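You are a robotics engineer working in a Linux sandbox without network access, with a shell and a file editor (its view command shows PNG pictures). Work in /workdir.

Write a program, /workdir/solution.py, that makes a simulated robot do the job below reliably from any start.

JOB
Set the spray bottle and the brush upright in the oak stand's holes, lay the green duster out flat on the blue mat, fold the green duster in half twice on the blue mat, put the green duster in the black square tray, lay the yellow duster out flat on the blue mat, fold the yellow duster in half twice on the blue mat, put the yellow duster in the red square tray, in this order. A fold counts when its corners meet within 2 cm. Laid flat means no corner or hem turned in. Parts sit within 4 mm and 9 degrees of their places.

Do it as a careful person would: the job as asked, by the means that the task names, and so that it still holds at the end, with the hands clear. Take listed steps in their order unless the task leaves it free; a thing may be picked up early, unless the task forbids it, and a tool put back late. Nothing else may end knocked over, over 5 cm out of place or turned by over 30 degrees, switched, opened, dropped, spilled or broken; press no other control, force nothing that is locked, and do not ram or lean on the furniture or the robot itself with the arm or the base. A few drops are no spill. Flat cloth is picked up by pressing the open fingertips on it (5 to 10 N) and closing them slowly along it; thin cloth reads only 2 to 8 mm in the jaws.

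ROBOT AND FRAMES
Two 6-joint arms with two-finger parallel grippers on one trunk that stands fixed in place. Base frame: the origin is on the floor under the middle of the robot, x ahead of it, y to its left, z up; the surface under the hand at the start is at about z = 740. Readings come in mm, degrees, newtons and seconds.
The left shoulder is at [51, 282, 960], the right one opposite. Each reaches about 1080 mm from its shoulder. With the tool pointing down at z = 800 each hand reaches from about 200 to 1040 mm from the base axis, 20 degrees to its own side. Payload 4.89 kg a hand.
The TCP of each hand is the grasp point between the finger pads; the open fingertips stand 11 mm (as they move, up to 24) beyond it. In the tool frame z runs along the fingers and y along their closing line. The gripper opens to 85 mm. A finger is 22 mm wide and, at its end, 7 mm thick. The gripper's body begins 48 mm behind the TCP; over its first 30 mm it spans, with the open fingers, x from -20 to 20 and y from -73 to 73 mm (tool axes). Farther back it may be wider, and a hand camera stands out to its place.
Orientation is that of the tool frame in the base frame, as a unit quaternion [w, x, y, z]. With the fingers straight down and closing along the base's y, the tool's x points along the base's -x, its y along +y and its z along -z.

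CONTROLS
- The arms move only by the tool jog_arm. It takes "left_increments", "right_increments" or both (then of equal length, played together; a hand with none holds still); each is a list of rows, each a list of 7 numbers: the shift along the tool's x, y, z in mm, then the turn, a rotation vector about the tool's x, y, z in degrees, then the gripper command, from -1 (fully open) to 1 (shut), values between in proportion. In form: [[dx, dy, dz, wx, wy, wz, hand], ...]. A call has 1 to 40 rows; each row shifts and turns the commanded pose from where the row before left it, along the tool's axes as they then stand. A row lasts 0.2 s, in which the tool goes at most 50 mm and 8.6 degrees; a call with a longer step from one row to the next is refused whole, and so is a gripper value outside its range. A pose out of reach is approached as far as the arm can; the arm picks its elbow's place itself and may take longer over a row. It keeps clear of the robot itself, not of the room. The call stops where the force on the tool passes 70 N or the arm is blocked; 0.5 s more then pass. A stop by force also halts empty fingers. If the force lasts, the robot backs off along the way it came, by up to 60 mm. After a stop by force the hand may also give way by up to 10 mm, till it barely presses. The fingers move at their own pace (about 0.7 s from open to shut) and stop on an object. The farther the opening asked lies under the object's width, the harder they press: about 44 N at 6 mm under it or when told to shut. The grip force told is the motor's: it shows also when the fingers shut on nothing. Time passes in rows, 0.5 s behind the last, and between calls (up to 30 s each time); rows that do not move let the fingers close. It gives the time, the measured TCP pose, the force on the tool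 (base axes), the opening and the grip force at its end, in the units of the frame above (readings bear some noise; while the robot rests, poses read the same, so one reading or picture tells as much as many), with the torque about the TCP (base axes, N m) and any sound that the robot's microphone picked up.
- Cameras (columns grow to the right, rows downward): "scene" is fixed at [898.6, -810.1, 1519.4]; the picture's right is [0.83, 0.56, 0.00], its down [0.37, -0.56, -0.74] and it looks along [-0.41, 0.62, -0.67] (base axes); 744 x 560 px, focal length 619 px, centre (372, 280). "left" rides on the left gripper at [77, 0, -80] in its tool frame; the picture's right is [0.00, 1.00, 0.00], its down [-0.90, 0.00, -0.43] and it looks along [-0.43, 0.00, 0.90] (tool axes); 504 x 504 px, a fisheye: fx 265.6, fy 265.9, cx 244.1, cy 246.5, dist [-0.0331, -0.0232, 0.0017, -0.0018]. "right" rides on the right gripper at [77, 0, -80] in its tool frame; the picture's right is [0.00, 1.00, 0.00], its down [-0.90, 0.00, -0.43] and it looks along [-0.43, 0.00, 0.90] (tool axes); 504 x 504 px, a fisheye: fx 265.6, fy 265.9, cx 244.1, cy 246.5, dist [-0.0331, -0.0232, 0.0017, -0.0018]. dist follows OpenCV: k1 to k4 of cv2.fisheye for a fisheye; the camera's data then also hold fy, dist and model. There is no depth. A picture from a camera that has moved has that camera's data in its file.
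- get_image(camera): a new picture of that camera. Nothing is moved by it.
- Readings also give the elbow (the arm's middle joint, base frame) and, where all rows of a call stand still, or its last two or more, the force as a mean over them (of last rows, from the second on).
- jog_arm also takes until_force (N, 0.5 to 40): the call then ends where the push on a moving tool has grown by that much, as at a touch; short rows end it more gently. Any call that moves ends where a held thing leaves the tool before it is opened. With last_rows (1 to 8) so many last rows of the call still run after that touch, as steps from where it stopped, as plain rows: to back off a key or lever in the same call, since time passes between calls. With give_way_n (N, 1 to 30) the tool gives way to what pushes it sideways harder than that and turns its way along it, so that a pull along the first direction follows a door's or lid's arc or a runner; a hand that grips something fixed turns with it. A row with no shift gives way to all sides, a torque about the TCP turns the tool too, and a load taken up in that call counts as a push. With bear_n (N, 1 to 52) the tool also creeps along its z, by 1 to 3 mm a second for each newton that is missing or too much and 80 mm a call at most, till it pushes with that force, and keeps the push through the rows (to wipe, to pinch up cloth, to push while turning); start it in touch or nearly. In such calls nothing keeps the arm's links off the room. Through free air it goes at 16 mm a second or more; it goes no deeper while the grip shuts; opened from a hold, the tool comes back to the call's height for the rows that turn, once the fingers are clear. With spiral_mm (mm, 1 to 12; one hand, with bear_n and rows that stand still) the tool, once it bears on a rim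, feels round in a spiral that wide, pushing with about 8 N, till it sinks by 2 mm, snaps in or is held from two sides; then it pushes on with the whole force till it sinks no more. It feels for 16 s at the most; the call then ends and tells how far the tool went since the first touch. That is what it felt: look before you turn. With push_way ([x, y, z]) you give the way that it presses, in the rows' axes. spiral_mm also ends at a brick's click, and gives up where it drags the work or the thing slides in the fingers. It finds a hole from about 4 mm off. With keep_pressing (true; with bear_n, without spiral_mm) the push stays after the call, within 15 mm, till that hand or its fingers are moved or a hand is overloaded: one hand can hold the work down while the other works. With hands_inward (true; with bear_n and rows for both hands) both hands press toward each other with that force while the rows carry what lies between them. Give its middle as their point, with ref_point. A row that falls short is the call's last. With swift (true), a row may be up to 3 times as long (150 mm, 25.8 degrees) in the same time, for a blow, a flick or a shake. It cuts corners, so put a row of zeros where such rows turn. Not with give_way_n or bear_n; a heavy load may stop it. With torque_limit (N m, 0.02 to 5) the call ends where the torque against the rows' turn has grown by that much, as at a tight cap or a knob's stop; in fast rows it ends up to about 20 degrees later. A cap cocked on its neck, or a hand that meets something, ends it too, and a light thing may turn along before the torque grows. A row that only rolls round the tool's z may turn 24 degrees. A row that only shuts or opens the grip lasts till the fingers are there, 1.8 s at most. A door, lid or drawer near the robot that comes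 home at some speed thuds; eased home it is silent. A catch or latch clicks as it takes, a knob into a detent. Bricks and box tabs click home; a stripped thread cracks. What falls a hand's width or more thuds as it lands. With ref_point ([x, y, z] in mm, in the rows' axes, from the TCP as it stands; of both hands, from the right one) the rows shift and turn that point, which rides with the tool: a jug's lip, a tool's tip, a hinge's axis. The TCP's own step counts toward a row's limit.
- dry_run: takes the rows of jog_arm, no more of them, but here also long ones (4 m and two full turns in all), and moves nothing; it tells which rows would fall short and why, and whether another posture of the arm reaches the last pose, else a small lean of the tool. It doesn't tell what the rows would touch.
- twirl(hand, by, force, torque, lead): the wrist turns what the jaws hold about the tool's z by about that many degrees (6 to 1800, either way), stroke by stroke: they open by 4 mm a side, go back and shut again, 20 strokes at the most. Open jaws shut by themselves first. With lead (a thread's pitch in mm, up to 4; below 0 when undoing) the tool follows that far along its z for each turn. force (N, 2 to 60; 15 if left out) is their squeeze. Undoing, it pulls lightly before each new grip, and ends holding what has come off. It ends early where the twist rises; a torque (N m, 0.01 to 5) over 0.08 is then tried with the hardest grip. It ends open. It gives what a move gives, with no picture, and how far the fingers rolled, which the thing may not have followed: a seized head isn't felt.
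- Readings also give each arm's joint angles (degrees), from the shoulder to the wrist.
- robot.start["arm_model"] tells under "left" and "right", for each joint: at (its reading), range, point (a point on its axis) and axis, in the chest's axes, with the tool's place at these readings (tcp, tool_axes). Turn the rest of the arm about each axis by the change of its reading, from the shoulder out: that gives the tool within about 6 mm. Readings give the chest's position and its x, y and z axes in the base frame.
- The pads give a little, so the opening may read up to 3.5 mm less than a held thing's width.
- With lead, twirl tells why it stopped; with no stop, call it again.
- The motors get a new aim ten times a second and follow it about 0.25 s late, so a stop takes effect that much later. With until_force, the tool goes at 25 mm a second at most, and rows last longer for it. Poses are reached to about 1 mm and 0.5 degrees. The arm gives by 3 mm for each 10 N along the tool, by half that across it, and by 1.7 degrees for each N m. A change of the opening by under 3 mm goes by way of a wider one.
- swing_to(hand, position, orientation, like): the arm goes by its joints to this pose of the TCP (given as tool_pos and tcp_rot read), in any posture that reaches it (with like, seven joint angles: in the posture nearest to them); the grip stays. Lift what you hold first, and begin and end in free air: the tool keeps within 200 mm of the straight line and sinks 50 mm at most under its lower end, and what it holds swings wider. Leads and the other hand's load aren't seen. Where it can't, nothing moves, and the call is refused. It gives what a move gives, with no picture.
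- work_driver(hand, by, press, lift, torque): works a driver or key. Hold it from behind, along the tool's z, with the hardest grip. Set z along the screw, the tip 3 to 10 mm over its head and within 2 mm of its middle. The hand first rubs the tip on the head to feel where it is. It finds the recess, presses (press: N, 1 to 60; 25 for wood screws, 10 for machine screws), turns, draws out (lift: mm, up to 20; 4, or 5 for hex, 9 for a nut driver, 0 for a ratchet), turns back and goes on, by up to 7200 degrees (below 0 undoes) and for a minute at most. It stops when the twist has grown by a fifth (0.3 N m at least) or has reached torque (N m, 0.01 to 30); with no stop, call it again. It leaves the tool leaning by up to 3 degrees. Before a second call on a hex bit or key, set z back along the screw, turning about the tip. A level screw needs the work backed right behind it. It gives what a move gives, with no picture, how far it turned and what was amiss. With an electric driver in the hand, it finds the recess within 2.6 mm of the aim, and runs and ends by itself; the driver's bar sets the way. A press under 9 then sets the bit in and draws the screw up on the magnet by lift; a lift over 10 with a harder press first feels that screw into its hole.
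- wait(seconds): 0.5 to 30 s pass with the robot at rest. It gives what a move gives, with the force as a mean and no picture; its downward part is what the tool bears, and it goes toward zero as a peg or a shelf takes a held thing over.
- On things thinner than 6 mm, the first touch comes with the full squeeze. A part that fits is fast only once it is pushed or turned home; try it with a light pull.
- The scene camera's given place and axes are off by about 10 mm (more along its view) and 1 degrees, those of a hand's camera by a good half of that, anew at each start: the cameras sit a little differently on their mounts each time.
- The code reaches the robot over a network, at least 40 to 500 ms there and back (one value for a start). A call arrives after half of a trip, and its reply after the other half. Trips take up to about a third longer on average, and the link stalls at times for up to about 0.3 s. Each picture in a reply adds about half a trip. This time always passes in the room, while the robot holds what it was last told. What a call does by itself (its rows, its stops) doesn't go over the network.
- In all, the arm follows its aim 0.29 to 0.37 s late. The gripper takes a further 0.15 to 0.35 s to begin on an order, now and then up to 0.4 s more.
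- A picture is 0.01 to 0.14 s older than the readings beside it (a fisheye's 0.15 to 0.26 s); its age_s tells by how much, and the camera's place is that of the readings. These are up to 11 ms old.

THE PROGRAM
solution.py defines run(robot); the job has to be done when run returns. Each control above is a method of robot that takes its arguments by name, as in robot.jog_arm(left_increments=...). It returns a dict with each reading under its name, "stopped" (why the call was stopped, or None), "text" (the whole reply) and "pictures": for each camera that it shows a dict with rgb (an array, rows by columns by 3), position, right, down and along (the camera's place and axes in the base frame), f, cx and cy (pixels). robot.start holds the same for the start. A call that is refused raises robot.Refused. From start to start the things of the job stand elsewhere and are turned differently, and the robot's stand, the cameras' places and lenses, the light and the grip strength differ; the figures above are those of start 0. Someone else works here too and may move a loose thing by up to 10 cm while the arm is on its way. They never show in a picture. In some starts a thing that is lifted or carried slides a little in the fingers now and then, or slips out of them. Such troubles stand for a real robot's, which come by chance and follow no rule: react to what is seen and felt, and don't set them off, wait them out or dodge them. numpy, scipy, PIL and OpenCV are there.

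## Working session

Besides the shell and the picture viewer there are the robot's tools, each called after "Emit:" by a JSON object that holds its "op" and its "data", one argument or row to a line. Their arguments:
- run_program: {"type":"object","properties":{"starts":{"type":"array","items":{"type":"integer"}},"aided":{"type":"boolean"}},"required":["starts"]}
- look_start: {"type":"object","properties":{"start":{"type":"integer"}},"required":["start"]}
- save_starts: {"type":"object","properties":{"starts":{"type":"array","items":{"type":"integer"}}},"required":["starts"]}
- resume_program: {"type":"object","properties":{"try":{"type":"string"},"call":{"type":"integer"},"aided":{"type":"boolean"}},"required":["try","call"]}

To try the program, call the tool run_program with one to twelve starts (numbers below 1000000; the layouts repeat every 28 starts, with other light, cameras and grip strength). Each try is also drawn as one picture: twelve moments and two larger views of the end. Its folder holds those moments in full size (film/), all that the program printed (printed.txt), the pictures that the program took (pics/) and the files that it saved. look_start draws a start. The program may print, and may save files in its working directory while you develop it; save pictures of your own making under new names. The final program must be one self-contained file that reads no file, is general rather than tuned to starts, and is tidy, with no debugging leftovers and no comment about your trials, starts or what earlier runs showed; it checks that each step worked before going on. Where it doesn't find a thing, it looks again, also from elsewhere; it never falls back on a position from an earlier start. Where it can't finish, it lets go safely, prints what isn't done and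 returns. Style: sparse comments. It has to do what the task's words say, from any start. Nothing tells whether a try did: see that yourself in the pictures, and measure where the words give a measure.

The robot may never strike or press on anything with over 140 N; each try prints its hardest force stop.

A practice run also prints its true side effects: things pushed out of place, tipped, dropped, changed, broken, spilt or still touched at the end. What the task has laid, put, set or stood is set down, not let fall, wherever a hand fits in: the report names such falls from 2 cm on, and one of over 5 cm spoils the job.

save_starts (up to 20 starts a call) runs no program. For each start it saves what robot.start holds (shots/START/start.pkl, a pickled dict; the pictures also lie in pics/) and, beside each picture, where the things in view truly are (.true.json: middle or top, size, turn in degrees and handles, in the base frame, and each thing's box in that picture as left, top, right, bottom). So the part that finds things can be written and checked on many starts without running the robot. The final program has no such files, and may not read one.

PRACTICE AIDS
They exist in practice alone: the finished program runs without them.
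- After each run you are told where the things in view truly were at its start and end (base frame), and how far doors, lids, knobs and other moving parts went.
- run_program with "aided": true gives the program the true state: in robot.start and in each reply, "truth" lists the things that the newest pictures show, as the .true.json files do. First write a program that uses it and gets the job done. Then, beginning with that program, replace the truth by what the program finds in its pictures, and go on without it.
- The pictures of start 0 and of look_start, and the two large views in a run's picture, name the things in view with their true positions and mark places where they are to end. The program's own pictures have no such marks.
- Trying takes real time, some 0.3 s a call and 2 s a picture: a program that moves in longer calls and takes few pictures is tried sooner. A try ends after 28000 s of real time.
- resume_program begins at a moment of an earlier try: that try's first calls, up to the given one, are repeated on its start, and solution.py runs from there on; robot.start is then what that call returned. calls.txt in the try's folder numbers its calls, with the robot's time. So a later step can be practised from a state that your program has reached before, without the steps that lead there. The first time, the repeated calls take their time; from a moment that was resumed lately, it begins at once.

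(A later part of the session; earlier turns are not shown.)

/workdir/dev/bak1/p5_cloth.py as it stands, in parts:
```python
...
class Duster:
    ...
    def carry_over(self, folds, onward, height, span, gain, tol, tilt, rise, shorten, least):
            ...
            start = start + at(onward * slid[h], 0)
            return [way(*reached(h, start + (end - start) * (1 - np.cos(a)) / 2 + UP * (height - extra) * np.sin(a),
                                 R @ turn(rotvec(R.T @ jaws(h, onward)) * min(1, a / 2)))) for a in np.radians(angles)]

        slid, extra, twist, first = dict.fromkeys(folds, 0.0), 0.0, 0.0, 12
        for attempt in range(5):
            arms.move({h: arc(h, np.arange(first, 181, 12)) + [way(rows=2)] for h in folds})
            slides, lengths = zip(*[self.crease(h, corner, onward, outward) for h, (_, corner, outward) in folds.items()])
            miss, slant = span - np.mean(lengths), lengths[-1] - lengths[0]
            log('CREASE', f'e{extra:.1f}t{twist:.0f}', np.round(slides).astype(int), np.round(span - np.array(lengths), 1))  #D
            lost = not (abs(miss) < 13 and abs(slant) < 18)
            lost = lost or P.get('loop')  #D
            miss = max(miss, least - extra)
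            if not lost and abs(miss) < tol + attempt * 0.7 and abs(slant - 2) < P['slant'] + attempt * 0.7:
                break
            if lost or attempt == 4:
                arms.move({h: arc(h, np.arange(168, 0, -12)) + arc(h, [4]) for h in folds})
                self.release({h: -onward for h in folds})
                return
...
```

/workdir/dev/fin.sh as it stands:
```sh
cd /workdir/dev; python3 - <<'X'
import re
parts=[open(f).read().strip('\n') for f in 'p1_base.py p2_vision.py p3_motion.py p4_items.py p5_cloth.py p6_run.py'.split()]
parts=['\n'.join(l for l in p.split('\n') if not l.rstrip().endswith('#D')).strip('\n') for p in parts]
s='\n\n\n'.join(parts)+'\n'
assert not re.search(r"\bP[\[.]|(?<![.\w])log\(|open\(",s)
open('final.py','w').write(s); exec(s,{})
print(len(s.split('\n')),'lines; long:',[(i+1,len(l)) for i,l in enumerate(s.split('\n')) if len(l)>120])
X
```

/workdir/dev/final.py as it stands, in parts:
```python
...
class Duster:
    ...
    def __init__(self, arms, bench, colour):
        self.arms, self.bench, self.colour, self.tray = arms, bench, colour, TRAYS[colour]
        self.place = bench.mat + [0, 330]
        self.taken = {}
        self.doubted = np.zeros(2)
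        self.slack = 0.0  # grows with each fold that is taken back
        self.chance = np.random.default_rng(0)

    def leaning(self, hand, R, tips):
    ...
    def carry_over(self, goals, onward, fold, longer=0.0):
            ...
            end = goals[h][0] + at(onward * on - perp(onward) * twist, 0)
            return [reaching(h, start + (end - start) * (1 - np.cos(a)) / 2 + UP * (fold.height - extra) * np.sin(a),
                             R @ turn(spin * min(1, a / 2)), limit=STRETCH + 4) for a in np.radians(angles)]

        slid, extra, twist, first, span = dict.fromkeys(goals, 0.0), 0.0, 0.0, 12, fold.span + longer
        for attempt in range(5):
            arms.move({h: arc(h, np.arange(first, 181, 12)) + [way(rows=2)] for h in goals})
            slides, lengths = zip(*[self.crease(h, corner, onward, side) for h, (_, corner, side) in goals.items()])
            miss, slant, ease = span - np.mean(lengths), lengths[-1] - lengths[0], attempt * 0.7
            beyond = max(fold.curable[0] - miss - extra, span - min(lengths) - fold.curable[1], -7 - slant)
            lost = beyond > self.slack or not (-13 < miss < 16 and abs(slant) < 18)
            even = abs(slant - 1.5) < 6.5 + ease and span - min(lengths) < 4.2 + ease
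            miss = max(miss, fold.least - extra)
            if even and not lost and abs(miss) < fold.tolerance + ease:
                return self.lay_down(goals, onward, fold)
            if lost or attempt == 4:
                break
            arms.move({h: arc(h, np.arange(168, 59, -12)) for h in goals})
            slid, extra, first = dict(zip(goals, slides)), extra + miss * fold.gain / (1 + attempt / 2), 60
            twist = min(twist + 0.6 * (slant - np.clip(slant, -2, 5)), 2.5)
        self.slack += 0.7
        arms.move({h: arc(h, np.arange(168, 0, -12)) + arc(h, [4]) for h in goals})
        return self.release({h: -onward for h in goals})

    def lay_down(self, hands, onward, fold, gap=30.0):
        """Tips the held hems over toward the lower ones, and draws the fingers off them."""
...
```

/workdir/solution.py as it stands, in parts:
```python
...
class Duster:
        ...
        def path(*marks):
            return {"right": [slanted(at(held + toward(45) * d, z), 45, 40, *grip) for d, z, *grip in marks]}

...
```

View /workdir/v/m.png

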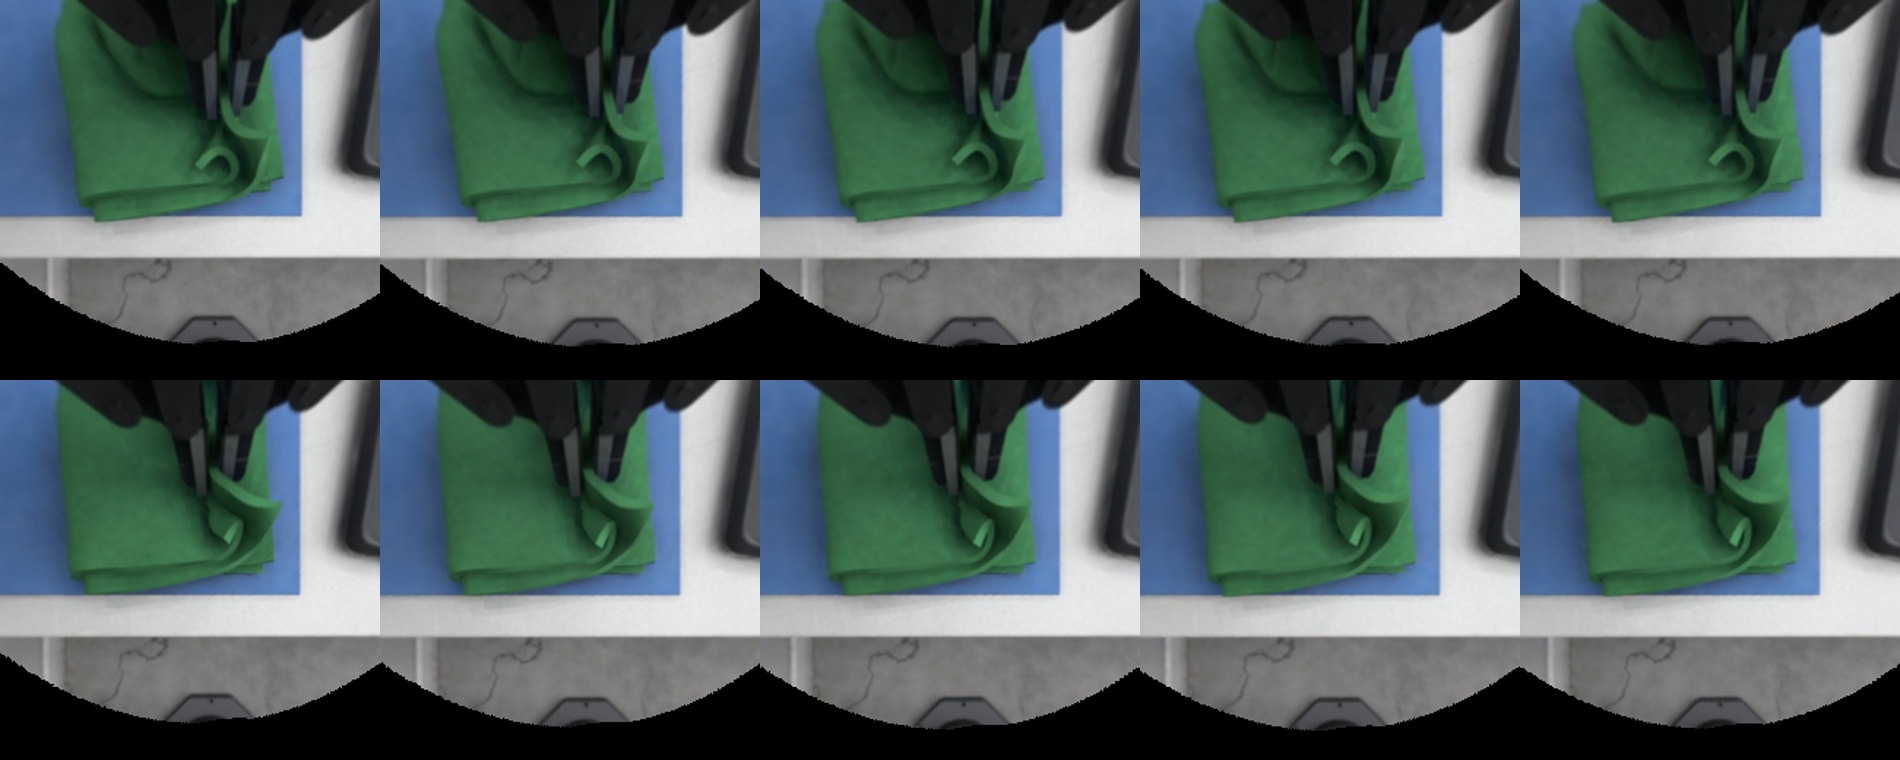

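View /workdir/v/m063.png

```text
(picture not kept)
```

```bash
cd /workdir/dev; cp p5_cloth.py old9_p5.py; python3 - <<'X'
s=open('p5_cloth.py').read()
def rep(a,b):
    global s
    assert s.count(a)==1,a
    s=s.replace(a,b)
rep('''            miss, slant, ease = span - np.mean(lengths), lengths[-1] - lengths[0], attempt * 0.7
''','''            miss, slant = span - np.mean(lengths), lengths[-1] - lengths[0]
            ease = attempt * (0.7 + min(self.slack, 1.0))
''')
rep('''                return self.lay_down(goals, onward, fold)
''','''                self.slack = 0.0
                return self.lay_down(goals, onward, fold)
''')
rep("# grows with each fold that is taken back","# grows each time the same fold is taken back")
open('p5_cloth.py','w').write(s)
X
sh fin.sh; cp final.py ../solution.py; cp final.py final_064.py; diff final_063.py final_064.py
```

```text
1468 lines; long: []
985c985
<         self.slack = 0.0  # grows with each fold that is taken back
---
>         self.slack = 0.0  # grows each time the same fold is taken back
1248c1248,1249
<             miss, slant, ease = span - np.mean(lengths), lengths[-1] - lengths[0], attempt * 0.7
---
>             miss, slant = span - np.mean(lengths), lengths[-1] - lengths[0]
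>             ease = attempt * (0.7 + min(self.slack, 1.0))
1253a1255
>                 self.slack = 0.0
```

Emit:
{"op": "run_program", "data": {
  "starts": [169,197]
}}

```text
start 169: the program ran to its end; ended at 966 s after 438 calls; force stops 0; side effects: none; picture: runs/064_start169/film.png
truly, at the start (base frame, mm): oak stand middle [843.0, -395.0, 756.0], turned -157.0 degrees; spray bottle middle [712.0, -357.0, 790.0], turned 68.0 degrees; dusting brush middle [867.0, -310.0, 780.0], turned -89.0 degrees; green duster middle [713.0, 480.0, 751.0]; blue mat top [835.0, 95.0, 742.0], turned -90.0 degrees; duster tray black top [724.0, -200.0, 744.0], turned -100.0 degrees; yellow duster middle [1002.0, 448.0, 753.0]; duster tray red top [944.0, -188.0, 744.0], turned -87.0 degrees; square tray middle [724.0, -200.0, 750.0], turned -100.0 degrees; square tray middle [944.0, -188.0, 750.0], turned -87.0 degrees
truly, at the end (base frame, mm): oak stand middle [843.0, -395.0, 756.0], turned -157.0 degrees; spray bottle middle [864.0, -384.0, 798.0], turned 105.0 degrees; dusting brush middle [818.0, -405.0, 788.0], turned -115.0 degrees; green duster middle [725.0, -195.0, 761.0]; blue mat top [835.0, 95.0, 742.0], turned -90.0 degrees; duster tray black top [724.0, -200.0, 744.0], turned -100.0 degrees; yellow duster middle [941.0, -189.0, 759.0]; duster tray red top [943.0, -188.0, 744.0], turned -87.0 degrees

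start 197: the program ran to its end; ended at 804 s after 404 calls; force stops 0; side effects: none; picture: runs/064_start197/film.png
truly, at the start (base frame, mm): oak stand middle [843.0, -395.0, 756.0], turned -157.0 degrees; spray bottle middle [712.0, -357.0, 790.0], turned 68.0 degrees; dusting brush middle [867.0, -310.0, 780.0], turned -89.0 degrees; green duster middle [713.0, 480.0, 751.0]; blue mat top [835.0, 95.0, 742.0], turned -90.0 degrees; duster tray black top [724.0, -200.0, 744.0], turned -100.0 degrees; yellow duster middle [1002.0, 448.0, 753.0]; duster tray red top [944.0, -188.0, 744.0], turned -87.0 degrees
truly, at the end (base frame, mm): oak stand middle [843.0, -395.0, 756.0], turned -157.0 degrees; spray bottle middle [866.0, -387.0, 798.0], turned 19.0 degrees; dusting brush middle [817.0, -408.0, 788.0], turned -126.0 degrees; green duster middle [721.0, -194.0, 756.0]; blue mat top [835.0, 95.0, 742.0], turned -90.0 degrees; duster tray black top [724.0, -200.0, 744.0], turned -100.0 degrees; yellow duster middle [946.0, -189.0, 757.0]; duster tray red top [943.0, -188.0, 744.0], turned -87.0 degrees
```

```bash
cd /workdir/dev; timeout 90 python3 fv.py '064*' | cut -c1-260
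```

```text
169 o o s49 s53 s66 s66 F33 G17 G16 T18 | s43 s46 s62 s64 s64 s64 s66 s66 s66 F34 G17 G15 s17 s34 s65 s65 s64 s66 F33 G17 G16 T17 
197 o o o o s49 s36 s36 s35 s49 s49 s49 s66 s66 s66 F34 G17 G16 T17 | s43 s46 s62 s65 s65 s64 s66 s66 s65 s66 s66 s66 F34 G17 G17 T18 
```

View /workdir/v/m.png

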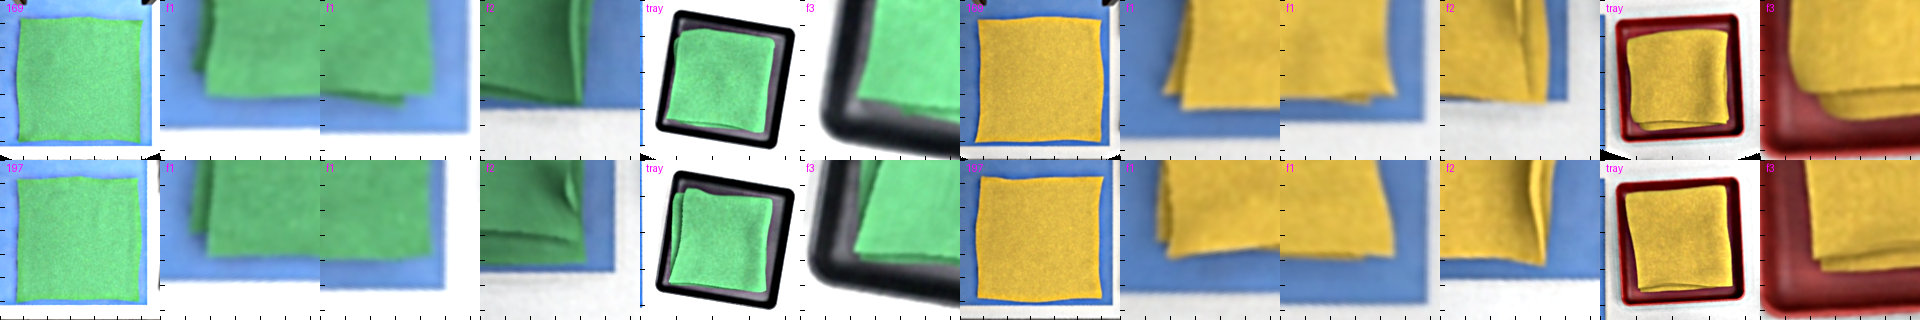

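```bash
cd /workdir/runs; cmp ../solution.py ../dev/final_064.py && echo same; head -c 500 064_start197/calls.txt; echo; grep -i -c -E "left the tool|stopp|slip|thud" 063*/calls.txt 064*/calls.txt; grep -i -h -E "left the tool|slip|thud" 063*/calls.txt 064*/calls.txt | cut -c1-160 | head; cd 064_start169; timeout 30 python3 - <<'X'
import glob,json,os
from PIL import Image
fs=sorted(glob.glob('pics/*right.png'),key=lambda f:int(os.path.basename(f).split('_')[0]))
a=Image.open(fs[-1]).convert('RGB').crop((110,40,380,310)).resize((600,600),Image.LANCZOS)
b=Image.open('film.png').convert('RGB'); b=b.crop((0,int(b.height*0.55),b.width,b.height)); b.thumbnail((1400,600))
im=Image.new('RGB',(600+b.width,600)); im.paste(a,(0,0)); im.paste(b,(600,0)); im.save('/workdir/v/m.png')
X
```

```text
same
1 1.3 s jog_arm
2 3.6 s jog_arm
3 3.8 s get_image
4 5.8 s jog_arm
5 6.0 s get_image
6 9.5 s jog_arm
7 9.7 s get_image
8 15.1 s jog_arm
9 15.3 s get_image
10 18.2 s jog_arm
11 22.2 s jog_arm
12 22.4 s get_image
13 25.9 s jog_arm
14 26.1 s get_image
15 31.5 s jog_arm
16 31.6 s get_image
17 35.4 s jog_arm
18 35.6 s get_image
19 38.3 s jog_arm
20 38.5 s get_image
21 40.5 s jog_arm
22 40.8 s get_image
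23 42.7 s jog_arm
24 43.0 s get_image
25 46.7 s jog_arm
26 47.9 s jog_arm
27 49.1 s jog_arm
28 50.3 
063_start164/calls.txt:0
063_start165/calls.txt:0
063_start166/calls.txt:0
063_start167/calls.txt:0
063_start168/calls.txt:0
063_start169/calls.txt:0
063_start170/calls.txt:0
063_start171/calls.txt:0
063_start172/calls.txt:0
063_start173/calls.txt:0
063_start175/calls.txt:0
063_start178/calls.txt:0
064_start169/calls.txt:0
064_start197/calls.txt:0
```

View /workdir/v/m.png

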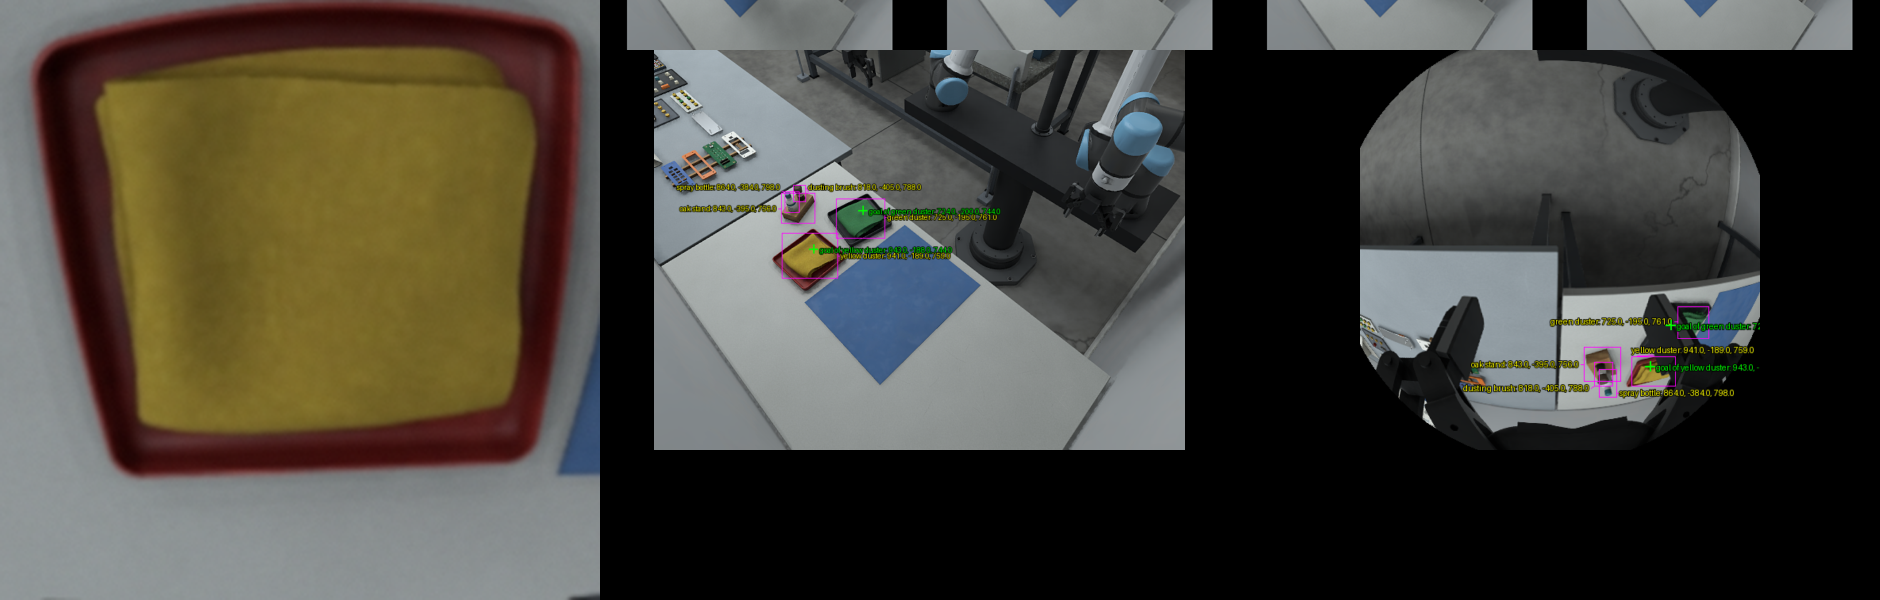

